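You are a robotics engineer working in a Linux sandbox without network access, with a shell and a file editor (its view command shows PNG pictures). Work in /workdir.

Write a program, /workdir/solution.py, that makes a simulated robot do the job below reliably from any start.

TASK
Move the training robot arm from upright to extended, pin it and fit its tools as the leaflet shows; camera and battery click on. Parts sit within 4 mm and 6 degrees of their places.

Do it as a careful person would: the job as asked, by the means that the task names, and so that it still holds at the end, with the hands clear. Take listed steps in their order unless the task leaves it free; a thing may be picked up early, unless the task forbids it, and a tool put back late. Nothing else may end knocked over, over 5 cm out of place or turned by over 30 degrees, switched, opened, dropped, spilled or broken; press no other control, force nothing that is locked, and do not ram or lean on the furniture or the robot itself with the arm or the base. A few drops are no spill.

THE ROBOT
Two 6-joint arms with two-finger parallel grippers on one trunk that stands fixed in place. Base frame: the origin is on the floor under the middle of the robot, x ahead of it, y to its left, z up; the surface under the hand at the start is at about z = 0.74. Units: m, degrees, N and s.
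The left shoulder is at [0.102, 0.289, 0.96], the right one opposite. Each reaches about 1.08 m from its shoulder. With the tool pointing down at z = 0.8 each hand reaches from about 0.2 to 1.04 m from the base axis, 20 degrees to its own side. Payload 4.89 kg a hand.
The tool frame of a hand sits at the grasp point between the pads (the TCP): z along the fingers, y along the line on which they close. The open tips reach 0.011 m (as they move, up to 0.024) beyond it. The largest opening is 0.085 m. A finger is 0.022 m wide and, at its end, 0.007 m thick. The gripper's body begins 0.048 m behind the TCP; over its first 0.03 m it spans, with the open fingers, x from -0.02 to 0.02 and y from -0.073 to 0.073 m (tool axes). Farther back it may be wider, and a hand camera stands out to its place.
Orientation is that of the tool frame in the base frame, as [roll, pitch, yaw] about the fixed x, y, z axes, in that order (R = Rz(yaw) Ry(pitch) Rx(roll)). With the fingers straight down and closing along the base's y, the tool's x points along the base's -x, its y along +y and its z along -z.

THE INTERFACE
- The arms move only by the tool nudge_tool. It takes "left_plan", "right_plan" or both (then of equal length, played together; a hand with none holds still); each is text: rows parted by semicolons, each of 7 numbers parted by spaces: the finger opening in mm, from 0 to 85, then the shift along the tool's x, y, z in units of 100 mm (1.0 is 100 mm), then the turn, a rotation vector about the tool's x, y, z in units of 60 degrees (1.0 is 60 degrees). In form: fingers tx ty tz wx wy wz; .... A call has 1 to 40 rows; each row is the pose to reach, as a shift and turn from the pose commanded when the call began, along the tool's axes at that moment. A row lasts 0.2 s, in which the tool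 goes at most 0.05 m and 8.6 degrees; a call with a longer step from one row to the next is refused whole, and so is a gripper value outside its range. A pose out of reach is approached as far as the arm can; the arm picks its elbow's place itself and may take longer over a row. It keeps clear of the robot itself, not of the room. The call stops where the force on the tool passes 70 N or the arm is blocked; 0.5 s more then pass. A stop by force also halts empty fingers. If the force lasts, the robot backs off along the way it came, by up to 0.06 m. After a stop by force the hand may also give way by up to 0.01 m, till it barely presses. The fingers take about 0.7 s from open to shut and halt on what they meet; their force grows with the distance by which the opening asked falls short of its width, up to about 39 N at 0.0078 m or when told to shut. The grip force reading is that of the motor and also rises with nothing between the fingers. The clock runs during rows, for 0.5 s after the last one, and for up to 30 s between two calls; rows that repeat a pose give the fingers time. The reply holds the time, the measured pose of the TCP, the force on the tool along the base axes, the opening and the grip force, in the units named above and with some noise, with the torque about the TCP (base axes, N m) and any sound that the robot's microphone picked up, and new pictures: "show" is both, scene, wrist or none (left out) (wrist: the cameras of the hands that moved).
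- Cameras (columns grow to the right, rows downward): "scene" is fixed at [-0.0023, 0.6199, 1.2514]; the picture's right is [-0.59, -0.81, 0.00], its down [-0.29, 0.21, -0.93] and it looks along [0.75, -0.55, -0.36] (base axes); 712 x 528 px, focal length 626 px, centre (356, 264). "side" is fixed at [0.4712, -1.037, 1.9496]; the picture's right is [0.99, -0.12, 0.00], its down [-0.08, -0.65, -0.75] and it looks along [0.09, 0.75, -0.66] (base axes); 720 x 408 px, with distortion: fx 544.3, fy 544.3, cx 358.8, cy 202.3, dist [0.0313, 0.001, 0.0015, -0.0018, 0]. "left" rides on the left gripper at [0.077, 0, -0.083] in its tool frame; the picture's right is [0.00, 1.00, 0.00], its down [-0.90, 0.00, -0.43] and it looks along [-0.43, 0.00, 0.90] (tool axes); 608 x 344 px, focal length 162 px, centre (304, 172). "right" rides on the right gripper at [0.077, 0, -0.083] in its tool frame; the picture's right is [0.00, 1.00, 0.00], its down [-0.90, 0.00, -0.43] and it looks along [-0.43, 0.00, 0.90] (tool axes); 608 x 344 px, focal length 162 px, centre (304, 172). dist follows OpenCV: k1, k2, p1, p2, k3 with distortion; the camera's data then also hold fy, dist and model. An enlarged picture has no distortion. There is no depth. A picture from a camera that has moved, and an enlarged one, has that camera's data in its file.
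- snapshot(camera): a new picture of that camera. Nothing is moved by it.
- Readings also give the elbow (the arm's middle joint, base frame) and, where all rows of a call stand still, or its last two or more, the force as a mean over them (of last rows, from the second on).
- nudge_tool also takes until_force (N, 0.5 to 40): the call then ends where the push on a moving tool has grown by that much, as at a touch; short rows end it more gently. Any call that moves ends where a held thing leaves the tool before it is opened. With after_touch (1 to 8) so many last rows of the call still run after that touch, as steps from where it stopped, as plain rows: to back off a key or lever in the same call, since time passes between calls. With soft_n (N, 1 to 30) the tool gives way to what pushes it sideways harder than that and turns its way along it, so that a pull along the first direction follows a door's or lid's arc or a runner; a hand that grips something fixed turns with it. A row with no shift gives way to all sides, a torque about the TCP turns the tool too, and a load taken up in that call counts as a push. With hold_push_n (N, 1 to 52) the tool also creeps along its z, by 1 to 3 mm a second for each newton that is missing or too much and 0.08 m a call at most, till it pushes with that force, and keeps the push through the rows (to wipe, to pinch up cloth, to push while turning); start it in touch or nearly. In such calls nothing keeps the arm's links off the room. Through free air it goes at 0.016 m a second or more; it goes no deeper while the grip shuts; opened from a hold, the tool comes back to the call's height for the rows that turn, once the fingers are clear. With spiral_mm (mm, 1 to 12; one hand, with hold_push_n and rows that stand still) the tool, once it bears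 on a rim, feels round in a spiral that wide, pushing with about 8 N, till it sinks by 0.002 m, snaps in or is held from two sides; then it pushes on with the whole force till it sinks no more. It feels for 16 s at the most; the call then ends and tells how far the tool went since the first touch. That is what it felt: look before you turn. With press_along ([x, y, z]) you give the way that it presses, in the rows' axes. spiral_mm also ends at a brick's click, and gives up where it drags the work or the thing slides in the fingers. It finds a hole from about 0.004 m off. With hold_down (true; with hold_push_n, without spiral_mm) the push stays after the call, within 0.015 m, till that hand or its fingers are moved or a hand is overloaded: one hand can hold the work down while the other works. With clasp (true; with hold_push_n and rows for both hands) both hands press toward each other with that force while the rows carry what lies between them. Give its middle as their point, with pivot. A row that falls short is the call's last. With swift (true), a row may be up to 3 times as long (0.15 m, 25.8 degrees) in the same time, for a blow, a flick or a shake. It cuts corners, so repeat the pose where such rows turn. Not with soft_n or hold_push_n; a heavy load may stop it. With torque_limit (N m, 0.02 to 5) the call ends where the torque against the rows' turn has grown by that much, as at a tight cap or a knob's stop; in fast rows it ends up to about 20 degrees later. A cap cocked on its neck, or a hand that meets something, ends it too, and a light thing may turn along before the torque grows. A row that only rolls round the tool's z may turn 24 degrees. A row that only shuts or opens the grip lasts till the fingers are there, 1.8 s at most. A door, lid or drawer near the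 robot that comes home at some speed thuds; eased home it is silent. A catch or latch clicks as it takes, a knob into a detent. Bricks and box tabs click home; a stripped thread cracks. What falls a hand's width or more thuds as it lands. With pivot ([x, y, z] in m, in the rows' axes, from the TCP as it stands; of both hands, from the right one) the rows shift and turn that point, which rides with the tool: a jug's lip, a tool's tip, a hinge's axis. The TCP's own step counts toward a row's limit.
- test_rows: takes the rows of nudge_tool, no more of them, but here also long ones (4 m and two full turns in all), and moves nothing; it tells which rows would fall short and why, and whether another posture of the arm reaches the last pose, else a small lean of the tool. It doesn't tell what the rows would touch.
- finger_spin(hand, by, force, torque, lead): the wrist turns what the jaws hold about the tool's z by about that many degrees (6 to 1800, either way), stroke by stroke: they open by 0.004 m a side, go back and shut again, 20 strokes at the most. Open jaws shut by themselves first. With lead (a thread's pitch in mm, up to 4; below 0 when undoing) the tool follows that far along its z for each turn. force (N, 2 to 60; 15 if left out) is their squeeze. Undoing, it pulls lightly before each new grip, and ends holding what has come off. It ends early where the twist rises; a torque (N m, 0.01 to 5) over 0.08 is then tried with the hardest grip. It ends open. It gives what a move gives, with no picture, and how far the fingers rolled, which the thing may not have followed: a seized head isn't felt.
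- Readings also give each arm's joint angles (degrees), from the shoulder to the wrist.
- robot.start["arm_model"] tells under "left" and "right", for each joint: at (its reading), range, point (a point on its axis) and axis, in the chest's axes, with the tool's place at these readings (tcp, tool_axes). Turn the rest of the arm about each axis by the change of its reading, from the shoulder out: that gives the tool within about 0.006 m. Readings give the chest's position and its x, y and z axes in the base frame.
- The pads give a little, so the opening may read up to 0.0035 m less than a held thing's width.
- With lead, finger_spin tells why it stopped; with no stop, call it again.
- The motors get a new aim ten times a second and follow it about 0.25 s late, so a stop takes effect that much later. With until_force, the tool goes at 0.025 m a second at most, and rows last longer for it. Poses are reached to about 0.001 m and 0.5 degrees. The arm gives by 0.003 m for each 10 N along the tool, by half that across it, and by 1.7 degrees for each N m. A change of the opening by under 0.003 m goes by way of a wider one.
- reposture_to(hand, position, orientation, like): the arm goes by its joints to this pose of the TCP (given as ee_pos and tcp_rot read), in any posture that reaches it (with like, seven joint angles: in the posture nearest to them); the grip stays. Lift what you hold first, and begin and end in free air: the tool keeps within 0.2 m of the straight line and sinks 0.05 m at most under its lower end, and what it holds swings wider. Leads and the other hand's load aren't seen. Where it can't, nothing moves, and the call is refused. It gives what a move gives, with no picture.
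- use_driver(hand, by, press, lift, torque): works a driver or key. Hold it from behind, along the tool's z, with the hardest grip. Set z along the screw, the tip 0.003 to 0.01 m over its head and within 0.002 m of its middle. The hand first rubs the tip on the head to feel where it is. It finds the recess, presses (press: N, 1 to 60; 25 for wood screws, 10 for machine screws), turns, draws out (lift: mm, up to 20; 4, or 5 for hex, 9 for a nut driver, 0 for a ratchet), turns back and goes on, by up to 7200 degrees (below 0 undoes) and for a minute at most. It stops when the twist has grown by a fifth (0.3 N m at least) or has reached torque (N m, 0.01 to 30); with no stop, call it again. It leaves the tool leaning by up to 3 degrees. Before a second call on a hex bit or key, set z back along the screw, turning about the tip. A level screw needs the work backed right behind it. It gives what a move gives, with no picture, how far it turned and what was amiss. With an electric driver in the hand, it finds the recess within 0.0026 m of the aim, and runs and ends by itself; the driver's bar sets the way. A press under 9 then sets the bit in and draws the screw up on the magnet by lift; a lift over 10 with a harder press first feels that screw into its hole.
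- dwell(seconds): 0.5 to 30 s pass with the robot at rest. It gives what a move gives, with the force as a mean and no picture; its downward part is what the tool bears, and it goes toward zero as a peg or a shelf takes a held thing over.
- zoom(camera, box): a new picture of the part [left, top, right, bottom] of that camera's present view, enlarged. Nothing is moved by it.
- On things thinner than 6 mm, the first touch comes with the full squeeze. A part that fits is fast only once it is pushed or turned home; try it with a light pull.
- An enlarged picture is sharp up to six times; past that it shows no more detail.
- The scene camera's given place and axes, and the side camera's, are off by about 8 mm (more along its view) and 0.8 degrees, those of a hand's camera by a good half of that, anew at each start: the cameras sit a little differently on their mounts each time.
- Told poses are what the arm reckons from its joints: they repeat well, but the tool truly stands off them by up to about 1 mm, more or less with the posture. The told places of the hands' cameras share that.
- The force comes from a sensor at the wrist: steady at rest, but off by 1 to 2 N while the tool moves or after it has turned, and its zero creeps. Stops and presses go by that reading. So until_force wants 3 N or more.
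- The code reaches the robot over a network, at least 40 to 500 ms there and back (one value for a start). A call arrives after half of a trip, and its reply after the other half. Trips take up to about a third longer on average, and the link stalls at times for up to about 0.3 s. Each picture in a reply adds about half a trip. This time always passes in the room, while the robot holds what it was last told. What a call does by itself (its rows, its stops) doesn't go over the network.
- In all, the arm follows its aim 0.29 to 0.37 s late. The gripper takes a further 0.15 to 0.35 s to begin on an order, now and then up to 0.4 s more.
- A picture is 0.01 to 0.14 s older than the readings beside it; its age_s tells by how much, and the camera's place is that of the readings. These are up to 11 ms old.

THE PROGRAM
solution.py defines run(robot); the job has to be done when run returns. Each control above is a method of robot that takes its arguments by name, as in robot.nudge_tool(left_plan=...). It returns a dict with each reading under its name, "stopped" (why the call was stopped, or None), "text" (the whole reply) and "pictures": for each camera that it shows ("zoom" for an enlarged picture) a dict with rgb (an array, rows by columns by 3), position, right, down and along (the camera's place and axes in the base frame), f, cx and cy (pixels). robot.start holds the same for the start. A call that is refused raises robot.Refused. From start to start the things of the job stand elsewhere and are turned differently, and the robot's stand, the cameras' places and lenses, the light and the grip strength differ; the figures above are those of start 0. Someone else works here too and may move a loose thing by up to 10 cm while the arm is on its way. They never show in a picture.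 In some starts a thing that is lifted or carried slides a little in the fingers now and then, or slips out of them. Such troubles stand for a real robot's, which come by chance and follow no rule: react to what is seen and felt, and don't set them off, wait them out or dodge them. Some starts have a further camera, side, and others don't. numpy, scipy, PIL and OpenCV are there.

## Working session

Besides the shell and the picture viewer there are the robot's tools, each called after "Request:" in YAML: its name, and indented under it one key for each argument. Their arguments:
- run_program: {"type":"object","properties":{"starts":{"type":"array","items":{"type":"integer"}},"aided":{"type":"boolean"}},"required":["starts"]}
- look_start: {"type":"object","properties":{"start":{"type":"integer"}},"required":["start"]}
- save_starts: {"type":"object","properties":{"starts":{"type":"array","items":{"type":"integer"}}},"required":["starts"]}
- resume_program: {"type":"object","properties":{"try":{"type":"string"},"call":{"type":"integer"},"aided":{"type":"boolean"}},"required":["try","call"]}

Start 0 reads:
clock: 0.0
left_ee_pos: [0.4997, 0.4201, 1.1067]
left_tcp_rot: [-180.0, -0.1, -180.0]
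left_ft_force: [0.0, 0.0, 0.0]
left_torque: [0.0, 0.0, 0.0]
left_finger_gap: 0.0852
left_finger_force: 0.1
left_joint angles: [-17.8, -9.7, 0.0, 104.1, 94.4, 90.0, -17.8]
left_elbow: [-0.006, 0.391, 1.3788]
right_ee_pos: [0.5504, -0.1056, 1.0727]
right_tcp_rot: [-180.0, 0.0, 180.0]
right_ft_force: [0.0, 0.0, 0.0]
right_torque: [0.0, 0.0, 0.0]
right_finger_gap: 0.0852
right_finger_force: 0.0
right_joint angles: [19.4, 10.8, 0.0, 88.4, 99.3, 90.0, 19.4]
right_elbow: [0.133, -0.387, 1.3772]
chest position: [0.0, 0.0002, 0.9598]
chest axes: [[1.0, -0.0002, 0.0], [0.0002, 1.0, 0.0], [0.0, 0.0, 1.0]]
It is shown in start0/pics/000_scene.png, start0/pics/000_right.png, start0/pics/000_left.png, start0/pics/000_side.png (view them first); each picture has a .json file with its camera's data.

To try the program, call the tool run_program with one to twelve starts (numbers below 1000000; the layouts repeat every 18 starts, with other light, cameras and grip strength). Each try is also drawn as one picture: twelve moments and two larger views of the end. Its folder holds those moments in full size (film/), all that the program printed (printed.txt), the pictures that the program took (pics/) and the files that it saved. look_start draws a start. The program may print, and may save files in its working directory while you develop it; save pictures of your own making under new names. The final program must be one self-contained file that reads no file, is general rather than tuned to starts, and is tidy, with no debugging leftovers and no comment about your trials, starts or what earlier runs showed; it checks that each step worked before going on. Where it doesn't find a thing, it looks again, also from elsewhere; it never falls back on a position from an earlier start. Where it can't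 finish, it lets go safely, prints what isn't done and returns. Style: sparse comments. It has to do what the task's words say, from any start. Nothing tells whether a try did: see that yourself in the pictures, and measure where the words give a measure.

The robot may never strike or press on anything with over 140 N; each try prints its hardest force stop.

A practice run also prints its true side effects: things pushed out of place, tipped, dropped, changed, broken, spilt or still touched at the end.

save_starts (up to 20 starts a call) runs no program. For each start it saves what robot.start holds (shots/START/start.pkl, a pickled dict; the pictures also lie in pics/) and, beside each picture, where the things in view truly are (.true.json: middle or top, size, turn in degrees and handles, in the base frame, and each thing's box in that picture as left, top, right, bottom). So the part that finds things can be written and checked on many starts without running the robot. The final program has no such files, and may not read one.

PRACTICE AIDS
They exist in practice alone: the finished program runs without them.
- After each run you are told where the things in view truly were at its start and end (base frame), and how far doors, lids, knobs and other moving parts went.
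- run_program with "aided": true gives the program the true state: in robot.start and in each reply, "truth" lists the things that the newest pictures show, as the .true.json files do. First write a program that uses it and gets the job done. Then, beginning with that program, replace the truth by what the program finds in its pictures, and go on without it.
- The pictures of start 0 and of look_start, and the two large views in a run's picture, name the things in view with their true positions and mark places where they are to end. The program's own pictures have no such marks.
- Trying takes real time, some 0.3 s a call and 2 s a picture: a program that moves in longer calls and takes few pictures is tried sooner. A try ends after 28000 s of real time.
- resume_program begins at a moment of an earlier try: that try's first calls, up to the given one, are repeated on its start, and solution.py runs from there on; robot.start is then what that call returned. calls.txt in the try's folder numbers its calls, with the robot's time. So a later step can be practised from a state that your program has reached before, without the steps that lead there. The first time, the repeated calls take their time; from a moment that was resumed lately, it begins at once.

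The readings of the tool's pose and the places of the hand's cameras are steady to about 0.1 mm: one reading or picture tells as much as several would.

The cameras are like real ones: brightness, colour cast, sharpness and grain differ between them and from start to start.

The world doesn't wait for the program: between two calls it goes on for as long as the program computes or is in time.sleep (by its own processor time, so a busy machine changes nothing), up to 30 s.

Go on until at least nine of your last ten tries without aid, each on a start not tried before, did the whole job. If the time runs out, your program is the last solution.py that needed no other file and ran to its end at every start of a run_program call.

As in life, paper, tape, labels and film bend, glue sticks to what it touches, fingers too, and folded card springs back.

```bash
cd /workdir; ls -laR . | head -50; cat start0/pics/*.json; nproc; python -V
```

```text
.:
total 16
drwxr-xr-x  4 agent agent 4096 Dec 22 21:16 .
drwxr-xr-x 22 root  root  4096 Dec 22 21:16 ..
drwxr-xr-x  2 agent agent 4096 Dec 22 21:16 pics
drwxr-xr-x  3 agent agent 4096 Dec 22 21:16 start0

./pics:
total 8
drwxr-xr-x 2 agent agent 4096 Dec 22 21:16 .
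drwxr-xr-x 4 agent agent 4096 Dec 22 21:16 ..

./start0:
total 12
drwxr-xr-x 3 agent agent 4096 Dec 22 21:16 .
drwxr-xr-x 4 agent agent 4096 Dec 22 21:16 ..
drwxr-xr-x 2 agent agent 4096 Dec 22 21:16 pics

./start0/pics:
total 1628
drwxr-xr-x 2 agent agent   4096 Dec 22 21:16 .
drwxr-xr-x 3 agent agent   4096 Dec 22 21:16 ..
-rw-r--r-- 1 agent agent    193 Jan  1  1970 000_left.json
-rw-r--r-- 1 agent agent 291393 Jan  1  1970 000_left.png
-rw-r--r-- 1 agent agent    196 Jan  1  1970 000_right.json
-rw-r--r-- 1 agent agent 259221 Jan  1  1970 000_right.png
-rw-r--r-- 1 agent agent    199 Jan  1  1970 000_scene.json
-rw-r--r-- 1 agent agent 602092 Jan  1  1970 000_scene.png
-rw-r--r-- 1 agent agent    274 Jan  1  1970 000_side.json
-rw-r--r-- 1 agent agent 479918 Jan  1  1970 000_side.png
{"position": [0.4236, 0.4201, 1.1899], "right": [0.0005, 1.0, -0.0004], "down": [0.9028, -0.0003, 0.43], "along": [0.43, -0.0005, -0.9028], "f": 161.7, "cx": 304.0, "cy": 172.0, "age_s": 0.046}{"position": [0.4739, -0.105, 1.1555], "right": [0.0012, 1.0, 0.0003], "down": [0.9021, -0.0012, 0.4315], "along": [0.4315, -0.0003, -0.9021], "f": 161.7, "cx": 304.0, "cy": 172.0, "age_s": 0.039}{"position": [-0.0023, 0.6199, 1.2514], "right": [-0.5916, -0.8062, 0.0], "down": [-0.2906, 0.2132, -0.9328], "along": [0.752, -0.5519, -0.3604], "f": 626.5, "cx": 356.0, "cy": 264.0, "age_s": 0.072}{"position": [0.4712, -1.037, 1.9496], "right": [0.9922, -0.1249, 0.0], "down": [-0.0819, -0.6509, -0.7547], "along": [0.0943, 0.7488, -0.656], "f": 544.3, "cx": 358.8, "cy": 202.3, "fy": 544.3, "dist": [0.0313, 0.001, 0.0015, -0.0018, 0], "model": "radial", "age_s": 0.068}2
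Python 3.13.15
```

View /workdir/start0/pics/000_scene.png

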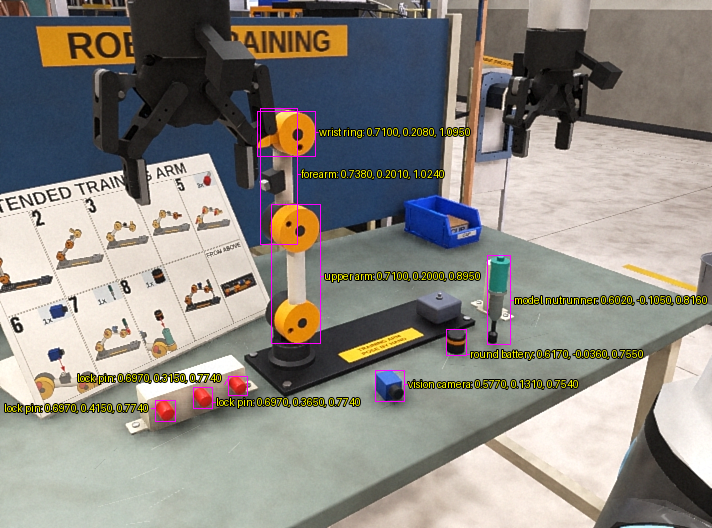

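View /workdir/start0/pics/000_right.png

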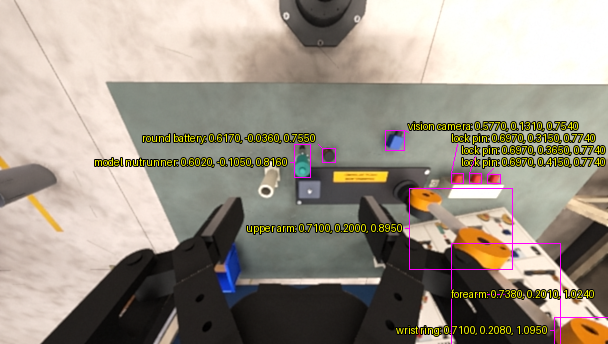

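View /workdir/start0/pics/000_left.png

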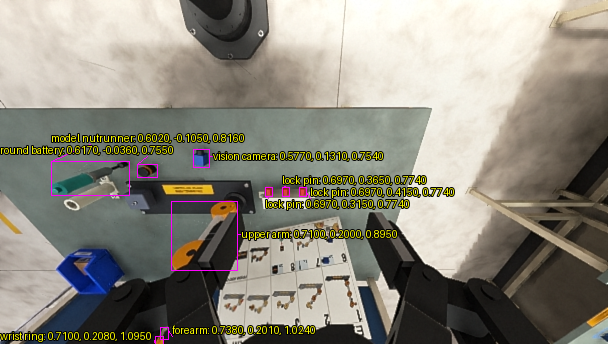

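View /workdir/start0/pics/000_side.png

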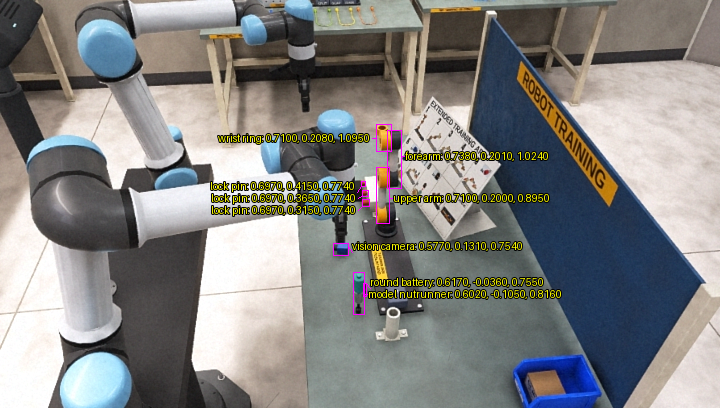

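```bash
cd /workdir; cat > solution.py <<'E'
from PIL import Image
def run(robot):
    s=robot.start
    print({k:v for k,v in s.items() if k not in('pictures',)})
    def z(c,b,n):
        r=robot.zoom(camera=c,box=b)
        p=r['pictures']['zoom']; Image.fromarray(p['rgb']).save(n+'.png'); print(n,{k:v for k,v in p.items() if k!='rgb'},p['rgb'].shape)
    z('scene',[0,150,280,420],'leaf')
    z('scene',[0,200,130,300],'leaf1')
    z('scene',[110,160,250,270],'leaf2')
    z('scene',[0,290,140,420],'leaf3')
    z('scene',[110,240,270,370],'leaf4')
    z('scene',[230,90,370,260],'arm1')
    z('scene',[230,240,370,400],'arm2')
    z('scene',[360,240,540,410],'tools')
    z('scene',[120,340,270,440],'pins')
E
```

```text
(no output)
```

Request:
run_program:
  starts: [0]
  aided: true

```text
start 0: the program ran to its end; ended at 4 s after 9 calls; force stops 0; side effects: none; picture: runs/001_start0/film.png
truly, at the start (base frame, m): lock pin middle [0.697, 0.415, 0.774], turned -90.0 degrees; lock pin middle [0.697, 0.365, 0.774], turned -90.0 degrees; lock pin middle [0.697, 0.315, 0.774], turned -90.0 degrees; model nutrunner middle [0.602, -0.105, 0.816], turned -94.0 degrees; round battery middle [0.617, -0.036, 0.755], turned -22.0 degrees; vision camera middle [0.577, 0.131, 0.754], turned 169.0 degrees; wrist ring middle [0.71, 0.208, 1.095], turned to -0.0 degrees (shut 0.0, open 75.0); forearm middle [0.738, 0.201, 1.024], turned to -0.0 degrees (shut 0.0, open 55.0); upper arm middle [0.71, 0.2, 0.895], turned to -0.0 degrees (shut 0.0, open 50.0)
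truly, at the end (base frame, m): lock pin middle [0.697, 0.415, 0.774], turned -90.0 degrees; lock pin middle [0.697, 0.365, 0.774], turned -90.0 degrees; lock pin middle [0.697, 0.315, 0.774], turned -90.0 degrees; model nutrunner middle [0.602, -0.105, 0.816], turned -94.0 degrees; round battery middle [0.617, -0.036, 0.755], turned -22.0 degrees; vision camera middle [0.577, 0.131, 0.754], turned 169.0 degrees; wrist ring middle [0.71, 0.208, 1.095], turned to -0.0 degrees (shut 0.0, open 75.0); forearm middle [0.738, 0.201, 1.024], turned to -0.0 degrees (shut 0.0, open 55.0); upper arm middle [0.71, 0.2, 0.895], turned to -0.0 degrees (shut 0.0, open 50.0)
truly, parts that move: wrist ring turns from 0 (shut) to 75 (open) degrees: -0 at the start, -0 to -0 on the way, -0 at the end; forearm turns from 0 (shut) to 55 (open) degrees: -0 at the start, -0 to -0 on the way, -0 at the end; upper arm turns from 0 (shut) to 50 (open) degrees: -0 at the start, -0 to -0 on the way, -0 at the end
es': [False, False, False, False, False, False, False], 'tcp': [0.5504, -0.1055, 0.1126], 'tool_axes': [[-1.0, 0.0006, -0.0002], [0.0006, 1.0, 0.0008], [0.0002, 0.0008, -1.0]]}}}
leaf {'position': array([-0.0023,  0.6199,  1.2514]), 'right': array([-0.5916, -0.8062,  0.    ]), 'down': array([-0.2906,  0.2132, -0.9328]), 'along': array([ 0.752 , -0.5519, -0.3604]), 'f': 1225.2, 'cx': 696.2, 'cy': 222.9, 'age_s': 0.069} (528, 712, 3)
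leaf1 {'position': array([-0.0023,  0.6199,  1.2514]), 'right': array([-0.5916, -0.8062,  0.    ]), 'down': array([-0.2906,  0.2132, -0.9328]), 'along': array([ 0.752 , -0.5519, -0.3604]), 'f': 3308.1, 'cx': 1879.7, 'cy': 337.9, 'age_s': 0.042} (528, 712, 3)
leaf2 {'position': array([-0.0023,  0.6199,  1.2514]), 'right': array([-0.5916, -0.8062,  0.    ]), 'down': array([-0.2906,  0.2132, -0.9328]), 'along': array([ 0.752 , -0.5519, -0.3604]), 'f': 3007.3, 'cx': 1200.8, 'cy': 499.2, 'age_s': 0.092} (528, 712, 3)
leaf3 {'position': array([-0.0023,  0.6199,  1.2514]), 'right': array([-0.5916, -0.8062,  0.    ]), 'down': array([-0.2906,  0.2132, -0.9328]), 'along': array([ 0.752 , -0.5519, -0.3604]), 'f': 2544.7, 'cx': 1445.9, 'cy': -105.6, 'age_s': 0.085} (528, 712, 3)
leaf4 {'position': array([-0.0023,  0.6199,  1.2514]), 'right': array([-0.5916, -0.8062,  0.    ]), 'down': array([-0.2906,  0.2132, -0.9328]), 'along': array([ 0.752 , -0.5519, -0.3604]), 'f': 2544.7, 'cx': 1030.2, 'cy': 97.5, 'age_s': 0.068} (528, 712, 3)
arm1 {'position': array([-0.0023,  0.6199,  1.2514]), 'right': array([-0.5916, -0.8062,  0.    ]), 'down': array([-0.2906,  0.2132, -0.9328]), 'along': array([ 0.752 , -0.5519, -0.3604]), 'f': 1945.9, 'cx': 529.9, 'cy': 540.4, 'age_s': 0.098} (528, 712, 3)
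arm2 {'position': array([-0.0023,  0.6199,  1.2514]), 'right': array([-0.5916, -0.8062,  0.    ]), 'down': array([-0.2906,  0.2132, -0.9328]), 'along': array([ 0.752 , -0.5519, -0.3604]), 'f': 2067.5, 'cx': 540.8, 'cy': 79.2, 'age_s': 0.101} (528, 712, 3)
tools {'position': array([-0.0023,  0.6199,  1.2514]), 'right': array([-0.5916, -0.8062,  0.    ]), 'down': array([-0.2906,  0.2132, -0.9328]), 'along': array([ 0.752 , -0.5519, -0.3604]), 'f': 1945.9, 'cx': 64.0, 'cy': 74.5, 'age_s': 0.074} (528, 712, 3)
pins {'position': array([-0.0023,  0.6199,  1.2514]), 'right': array([-0.5916, -0.8062,  0.    ]), 'down': array([-0.2906,  0.2132, -0.9328]), 'along': array([ 0.752 , -0.5519, -0.3604]), 'f': 2973.9, 'cx': 1120.2, 'cy': -334.1, 'age_s': 0.057} (528, 712, 3)
```

Request:
save_starts:
  starts: [0,1,2,3,4,5,6,7,8,9,10,11,12,13,14,15,16,17]

```text
shots/0: start.pkl, pics/000_scene.true.json, pics/000_right.true.json, pics/000_left.true.json, pics/000_side.true.json
shots/1: start.pkl, pics/000_scene.true.json, pics/000_right.true.json, pics/000_left.true.json, pics/000_side.true.json
shots/2: start.pkl, pics/000_scene.true.json, pics/000_right.true.json, pics/000_left.true.json, pics/000_side.true.json
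shots/3: start.pkl, pics/000_scene.true.json, pics/000_right.true.json, pics/000_left.true.json, pics/000_side.true.json
shots/4: start.pkl, pics/000_scene.true.json, pics/000_right.true.json, pics/000_left.true.json, pics/000_side.true.json
shots/5: start.pkl, pics/000_scene.true.json, pics/000_right.true.json, pics/000_left.true.json, pics/000_side.true.json
shots/6: start.pkl, pics/000_scene.true.json, pics/000_right.true.json, pics/000_left.true.json, pics/000_side.true.json
shots/7: start.pkl, pics/000_scene.true.json, pics/000_right.true.json, pics/000_left.true.json, pics/000_side.true.json
shots/8: start.pkl, pics/000_scene.true.json, pics/000_right.true.json, pics/000_left.true.json, pics/000_side.true.json
shots/9: start.pkl, pics/000_scene.true.json, pics/000_right.true.json, pics/000_left.true.json, pics/000_side.true.json
shots/10: start.pkl, pics/000_scene.true.json, pics/000_right.true.json, pics/000_left.true.json, pics/000_side.true.json
shots/11: start.pkl, pics/000_scene.true.json, pics/000_right.true.json, pics/000_left.true.json, pics/000_side.true.json
shots/12: start.pkl, pics/000_scene.true.json, pics/000_right.true.json, pics/000_left.true.json, pics/000_side.true.json
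shots/13: start.pkl, pics/000_scene.true.json, pics/000_right.true.json, pics/000_left.true.json, pics/000_side.true.json
shots/14: start.pkl, pics/000_scene.true.json, pics/000_right.true.json, pics/000_left.true.json, pics/000_side.true.json
shots/15: start.pkl, pics/000_scene.true.json, pics/000_right.true.json, pics/000_left.true.json, pics/000_side.true.json
shots/16: start.pkl, pics/000_scene.true.json, pics/000_right.true.json, pics/000_left.true.json, pics/000_side.true.json
shots/17: start.pkl, pics/000_scene.true.json, pics/000_right.true.json, pics/000_left.true.json, pics/000_side.true.json
```

```bash
cd /workdir; ls -R runs/001_start0 shots/1; head -c 7000 runs/001_start0/printed.txt; cat shots/0/pics/000_scene.true.json
```

```text
runs/001_start0:
arm1.png
arm2.png
calls.txt
film
film.png
leaf.png
leaf1.png
leaf2.png
leaf3.png
leaf4.png
pics
pins.png
printed.txt
solution.py
tools.png

runs/001_start0/film:
00_0s.png
01_0s.png
02_0s.png
03_0s.png
04_0s.png
05_0s.png
06_4s.png
07_4s.png
08_4s.png
09_4s.png
10_4s.png
11_4s.png

runs/001_start0/pics:
000_left.json
000_left.png
000_right.json
000_right.png
000_scene.json
000_scene.png
000_side.json
000_side.png
001_zoom.json
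001_zoom.png
002_zoom.json
002_zoom.png
003_zoom.json
003_zoom.png
004_zoom.json
004_zoom.png
005_zoom.json
005_zoom.png
006_zoom.json
006_zoom.png
007_zoom.json
007_zoom.png
008_zoom.json
008_zoom.png
009_zoom.json
009_zoom.png

shots/1:
pics
start.pkl

shots/1/pics:
000_left.json
000_left.png
000_left.true.json
000_right.json
000_right.png
000_right.true.json
000_scene.json
000_scene.png
000_scene.true.json
000_side.json
000_side.png
000_side.true.json
{'stopped': None, 'text': 'clock: 0.0\nleft_ee_pos: [0.4997, 0.4201, 1.1067]\nleft_tcp_rot: [-180.0, -0.1, -180.0]\nleft_ft_force: [0.0, 0.0, 0.0]\nleft_torque: [0.0, 0.0, 0.0]\nleft_finger_gap: 0.0852\nleft_finger_force: 0.1\nleft_joint angles: [-17.8, -9.7, 0.0, 104.1, 94.4, 90.0, -17.8]\nleft_elbow: [-0.006, 0.391, 1.3788]\nright_ee_pos: [0.5504, -0.1056, 1.0727]\nright_tcp_rot: [-180.0, 0.0, 180.0]\nright_ft_force: [0.0, 0.0, 0.0]\nright_torque: [0.0, 0.0, 0.0]\nright_finger_gap: 0.0852\nright_finger_force: 0.0\nright_joint angles: [19.4, 10.8, 0.0, 88.4, 99.3, 90.0, 19.4]\nright_elbow: [0.133, -0.387, 1.3772]\nchest position: [0.0, 0.0002, 0.9598]\nchest axes: [[1.0, -0.0002, 0.0], [0.0002, 1.0, 0.0], [0.0, 0.0, 1.0]]', 'clock': 0.0, 'left_ee_pos': [0.4997, 0.4201, 1.1067], 'left_tcp_rot': [-180.0, -0.1, -180.0], 'left_ft_force': [0.0, 0.0, 0.0], 'left_torque': [0.0, 0.0, 0.0], 'left_finger_gap': 0.0852, 'left_finger_force': 0.1, 'left_joint angles': [-17.8, -9.7, 0.0, 104.1, 94.4, 90.0, -17.8], 'left_elbow': [-0.006, 0.391, 1.3788], 'right_ee_pos': [0.5504, -0.1056, 1.0727], 'right_tcp_rot': [-180.0, 0.0, 180.0], 'right_ft_force': [0.0, 0.0, 0.0], 'right_torque': [0.0, 0.0, 0.0], 'right_finger_gap': 0.0852, 'right_finger_force': 0.0, 'right_joint angles': [19.4, 10.8, 0.0, 88.4, 99.3, 90.0, 19.4], 'right_elbow': [0.133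, -0.387, 1.3772], 'chest position': [0.0, 0.0002, 0.9598], 'chest axes': [[1.0, -0.0002, 0.0], [0.0002, 1.0, 0.0], [0.0, 0.0, 1.0]], 'truth': [{'name': 'lock pin', 'centre': [0.697, 0.415, 0.774], 'size': [0.018, 0.018, 0.06], 'yaw': -90.0, 'tilt': 92, 'foot_top_z': [0.764, 0.784]}, {'name': 'lock pin', 'centre': [0.697, 0.365, 0.774], 'size': [0.018, 0.018, 0.06], 'yaw': -90.0, 'tilt': 92, 'foot_top_z': [0.764, 0.784]}, {'name': 'lock pin', 'centre': [0.697, 0.315, 0.774], 'size': [0.018, 0.018, 0.06], 'yaw': -90.0, 'tilt': 92, 'foot_top_z': [0.764, 0.784]}, {'name': 'model nutrunner', 'centre': [0.602, -0.105, 0.816], 'size': [0.03, 0.03, 0.152], 'yaw': -94.0, 'tilt': 0, 'foot_top_z': [0.74, 0.892]}, {'name': 'round battery', 'centre': [0.617, -0.036, 0.755], 'size': [0.03, 0.03, 0.031], 'yaw': -22.0, 'tilt': 0, 'foot_top_z': [0.74, 0.771]}, {'name': 'vision camera', 'centre': [0.577, 0.131, 0.754], 'size': [0.044, 0.026, 0.028], 'yaw': 169.0, 'tilt': 0, 'foot_top_z': [0.74, 0.768]}, {'name': 'wrist ring', 'centre': [0.71, 0.208, 1.095], 'moves': 'turns', 'axis': [1.0, 0.0, 0.0], 'pivot': [0.71, 0.2, 1.095], 'now': -0.0, 'shut_open': [0.0, 75.0]}, {'name': 'forearm', 'centre': [0.738, 0.201, 1.024], 'moves': 'turns', 'axis': [1.0, 0.0, 0.0], 'pivot': [0.71, 0.2, 0.965], 'now': -0.0, 'shut_open': [0.0, 55.0]}, {'name': 'upper arm', 'centre': [0.71, 0.2, 0.895], 'moves': 'turns', 'axis': [1.0, 0.0, 0.0], 'pivot': [0.71, 0.2, 0.825], 'now': -0.0, 'shut_open': [0.0, 50.0]}], 'arm_model': {'left': {'at': [-17.76, -9.72, 0.0, 104.14, 94.35, 90.03, -17.76], 'range': [[-170.0, 170.0], [-95.0, 112.0], [0.0, 0.0], [2.0, 164.0], [-66.0, 273.0], [-170.0, 170.0], [-175.0, 175.0]], 'point': [[0.06, 0.42, 0.0], [0.1021, 0.2886, 0.0], [0.1021, 0.2886, 0.0], [-0.0062, 0.3914, 0.4189],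 [0.366, 0.5107, 0.3887], [0.4047, 0.3897, 0.3887], [0.4998, 0.4203, 0.2886]], 'axis': [[0.0, 0.0, -1.0], [-0.3051, 0.9523, 0.0], [0.0, 0.0, 0.0], [-0.3051, 0.9523, 0.0], [0.3051, -0.9523, 0.0], [0.9523, 0.3051, -0.0012], [0.0013, -0.0002, 1.0]], 'slides': [False, False, False, False, False, False, False], 'tcp': [0.4997, 0.4203, 0.1465], 'tool_axes': [[-1.0, -0.0001, 0.0013], [-0.0001, 1.0, 0.0002], [-0.0013, 0.0002, -1.0]]}, 'right': {'at': [19.36, 10.83, 0.0, 88.39, 99.25, 89.96, 19.39], 'range': [[-170.0, 170.0], [-95.0, 112.0], [0.0, 0.0], [2.0, 164.0], [-66.0, 273.0], [-170.0, 170.0], [-175.0, 175.0]], 'point': [[0.06, -0.42, 0.0], [0.0143, -0.2898, 0.0], [0.0143, -0.2898, 0.0], [0.133, -0.3869, 0.4174], [0.4981, -0.2586, 0.3546], [0.456, -0.1388, 0.3546], [0.5504, -0.1056, 0.2546]], 'axis': [[0.0, 0.0, 1.0], [-0.3315, 0.9435, 0.0], [0.0, 0.0, 0.0], [-0.3315, 0.9435, 0.0], [0.3315, -0.9435, 0.0], [-0.9435, -0.3315, -0.0005], [0.0002, 0.0008, -1.0]], 'slides': [False, False, False, False, False, False, False], 'tcp': [0.5504, -0.1055, 0.1126], 'tool_axes': [[-1.0, 0.0006, -0.0002], [0.0006, 1.0, 0.0008], [0.0002, 0.0008, -1.0]]}}}
leaf {'position': array([-0.0023,  0.6199,  1.2514]), 'right': array([-0.5916, -0.8062,  0.    ]), 'down': array([-0.2906,  0.2132, -0.9328]), 'along': array([ 0.752 , -0.5519, -0.3604]), 'f': 1225.2, 'cx': 696.2, 'cy': 222.9, 'age_s': 0.069} (528, 712, 3)
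leaf1 {'position': array([-0.0023,  0.6199,  1.2514]), 'right': array([-0.5916, -0.8062,  0.    ]), 'down': array([-0.2906,  0.2132, -0.9328]), 'along': array([ 0.752 , -0.5519, -0.3604]), 'f': 3308.1, 'cx': 1879.7, 'cy': 337.9, 'age_s': 0.042} (528, 712, 3)
leaf2 {'position': array([-0.0023,  0.6199,  1.2514]), 'right': array([-0.5916, -0.8062,  0.    ]), 'down': array([-0.2906,  0.2132, -0.9328]), 'along': array([ 0.752 , -0.5519, -0.3604]), 'f': 3007.3, 'cx': 1200.8, 'cy': 499.2, 'age_s': 0.092} (528, 712, 3)
leaf3 {'position': array([-0.0023,  0.6199,  1.2514]), 'right': array([-0.5916, -0.8062,  0.    ]), 'down': array([-0.2906,  0.2132, -0.9328]), 'along': array([ 0.752 , -0.5519, -0.3604]), 'f': 2544.7, 'cx': 1445.9, 'cy': -105.6, 'age_s': 0.085} (528, 712, 3)
leaf4 {'position': array([-0.0023,  0.6199,  1.2514]), 'right': array([-0.5916, -0.8062,  0.    ]), 'down': array([-0.2906,  0.2132, -0.9328]), 'along': array([ 0.752 , -0.5519, -0.3604]), 'f': 2544.7, 'cx': 1030.2, 'cy': 97.5, 'age_s': 0.068} (528, 712, 3)
arm1 {'position': array([-0.0023,  0.6199,  1.2514]), 'right': array([-0.5916, -0.8062,  0.    ]), 'down': array([-0.2906,  0.2132, -0.9328]), 'along': array([ 0.752 , -0.5519, -0.3604]), 'f': 1945.9, 'cx': 529.9, 'cy': 540.4, 'age_s': 0.098} (528, 712, 3)
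arm2 {'position': array([-0.0023,  0.6199,  1.2514]), 'right': array([-0.5916, -0.8062,  0.    ]), 'down': array([-0.2906,  0.2132, -0.9328]), 'along': array([ 0.752 , -0.5519, -0.3604]), 'f': 2067.5, 'cx': 540.8, 'cy': 79.2, 'age_s': 0.101} (528, 712, 3)
tools {'position': array([-0.0023,  0.6199,  1.2514]), 'right': array([-0.5916, -0.8062,  0.    ]), 'down': array([-0.2906,  0.2132, -0.9328]), 'along': array([ 0.752 , -0.5519, -0.3604]), 'f': 1945.9, 'cx': 64.0, 'cy': 74.5, 'age_s': 0.074} (528, 712, 3)
pins {'position': array([-0.0023,  0.6199,  1.2514]), 'right': array([-0.5916, -0.8062,  0.    ]), 'down': array([-0.2906,  0.2132, -0.9328]), 'along': array([ 0.752 , -0.5519, -0.3604]), 'f': 2973.9, 'cx': 1120.2, 'cy': -334.1, 'age_s': 0.057} (528, 712, 3)
{"time_s": 0.0, "things": [{"name": "lock pin", "centre": [0.697, 0.415, 0.774], "size": [0.018, 0.018, 0.06], "yaw": -90.0, "tilt": 92, "foot_top_z": [0.764, 0.784], "box": [155, 400, 175, 421]}, {"name": "lock pin", "centre": [0.697, 0.365, 0.774], "size": [0.018, 0.018, 0.06], "yaw": -90.0, "tilt": 92, "foot_top_z": [0.764, 0.784], "box": [193, 387, 212, 408]}, {"name": "lock pin", "centre": [0.697, 0.315, 0.774], "size": [0.018, 0.018, 0.06], "yaw": -90.0, "tilt": 92, "foot_top_z": [0.764, 0.784], "box": [228, 376, 247, 395]}, {"name": "model nutrunner", "centre": [0.602, -0.105, 0.816], "size": [0.03, 0.03, 0.152], "yaw": -94.0, "tilt": 0, "foot_top_z": [0.74, 0.892], "box": [487, 255, 510, 344]}, {"name": "round battery", "centre": [0.617, -0.036, 0.755], "size": [0.03, 0.03, 0.031], "yaw": -22.0, "tilt": 0, "foot_top_z": [0.74, 0.771], "box": [446, 329, 466, 355]}, {"name": "vision camera", "centre": [0.577, 0.131, 0.754], "size": [0.044, 0.026, 0.028], "yaw": 169.0, "tilt": 0, "foot_top_z": [0.74, 0.768], "box":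 [375, 370, 404, 401]}, {"name": "wrist ring", "centre": [0.71, 0.208, 1.095], "moves": "turns", "axis": [1.0, 0.0, 0.0], "pivot": [0.71, 0.2, 1.095], "now": -0.0, "shut_open": [0.0, 75.0], "box": [257, 111, 315, 156]}, {"name": "forearm", "centre": [0.738, 0.201, 1.024], "moves": "turns", "axis": [1.0, 0.0, 0.0], "pivot": [0.71, 0.2, 0.965], "now": -0.0, "shut_open": [0.0, 55.0], "box": [260, 108, 297, 244]}, {"name": "upper arm", "centre": [0.71, 0.2, 0.895], "moves": "turns", "axis": [1.0, 0.0, 0.0], "pivot": [0.71, 0.2, 0.825], "now": -0.0, "shut_open": [0.0, 50.0], "box": [271, 204, 320, 343]}]}
```

View /workdir/runs/001_start0/leaf.png

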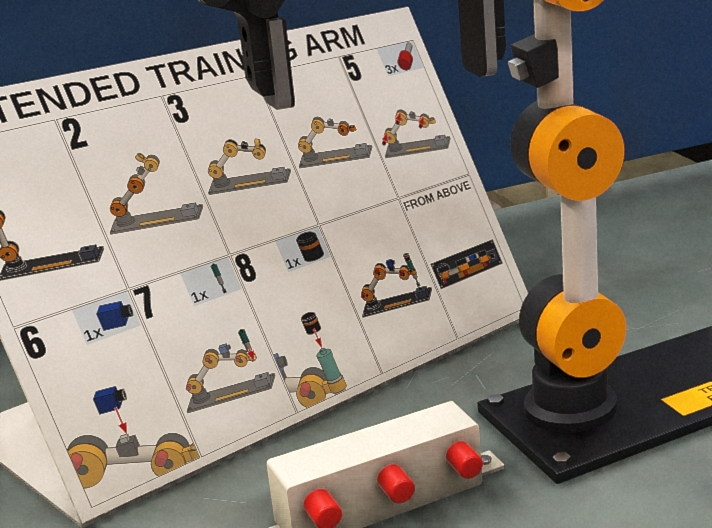

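```bash
cd /workdir; cat > mont.py <<'E'
import sys
from PIL import Image
def mont(out,cols,files,scale=1.0):
    ims=[Image.open(f).convert('RGB') for f in files]
    ims=[i.resize((int(i.width*scale),int(i.height*scale)),Image.LANCZOS) for i in ims]
    w=max(i.width for i in ims);h=max(i.height for i in ims)
    rows=(len(ims)+cols-1)//cols
    M=Image.new('RGB',(w*cols,h*rows))
    for k,i in enumerate(ims): M.paste(i,((k%cols)*w,(k//cols)*h))
    M.save(out)
if __name__=='__main__':
    mont(sys.argv[1],int(sys.argv[2]),sys.argv[4:],float(sys.argv[3]))
E
R=runs/001_start0; python mont.py pics/a.png 2 1 $R/leaf[1-4].png; python mont.py pics/b.png 2 1 $R/arm?.png $R/tools.png $R/pins.png
```

```text
(no output)
```

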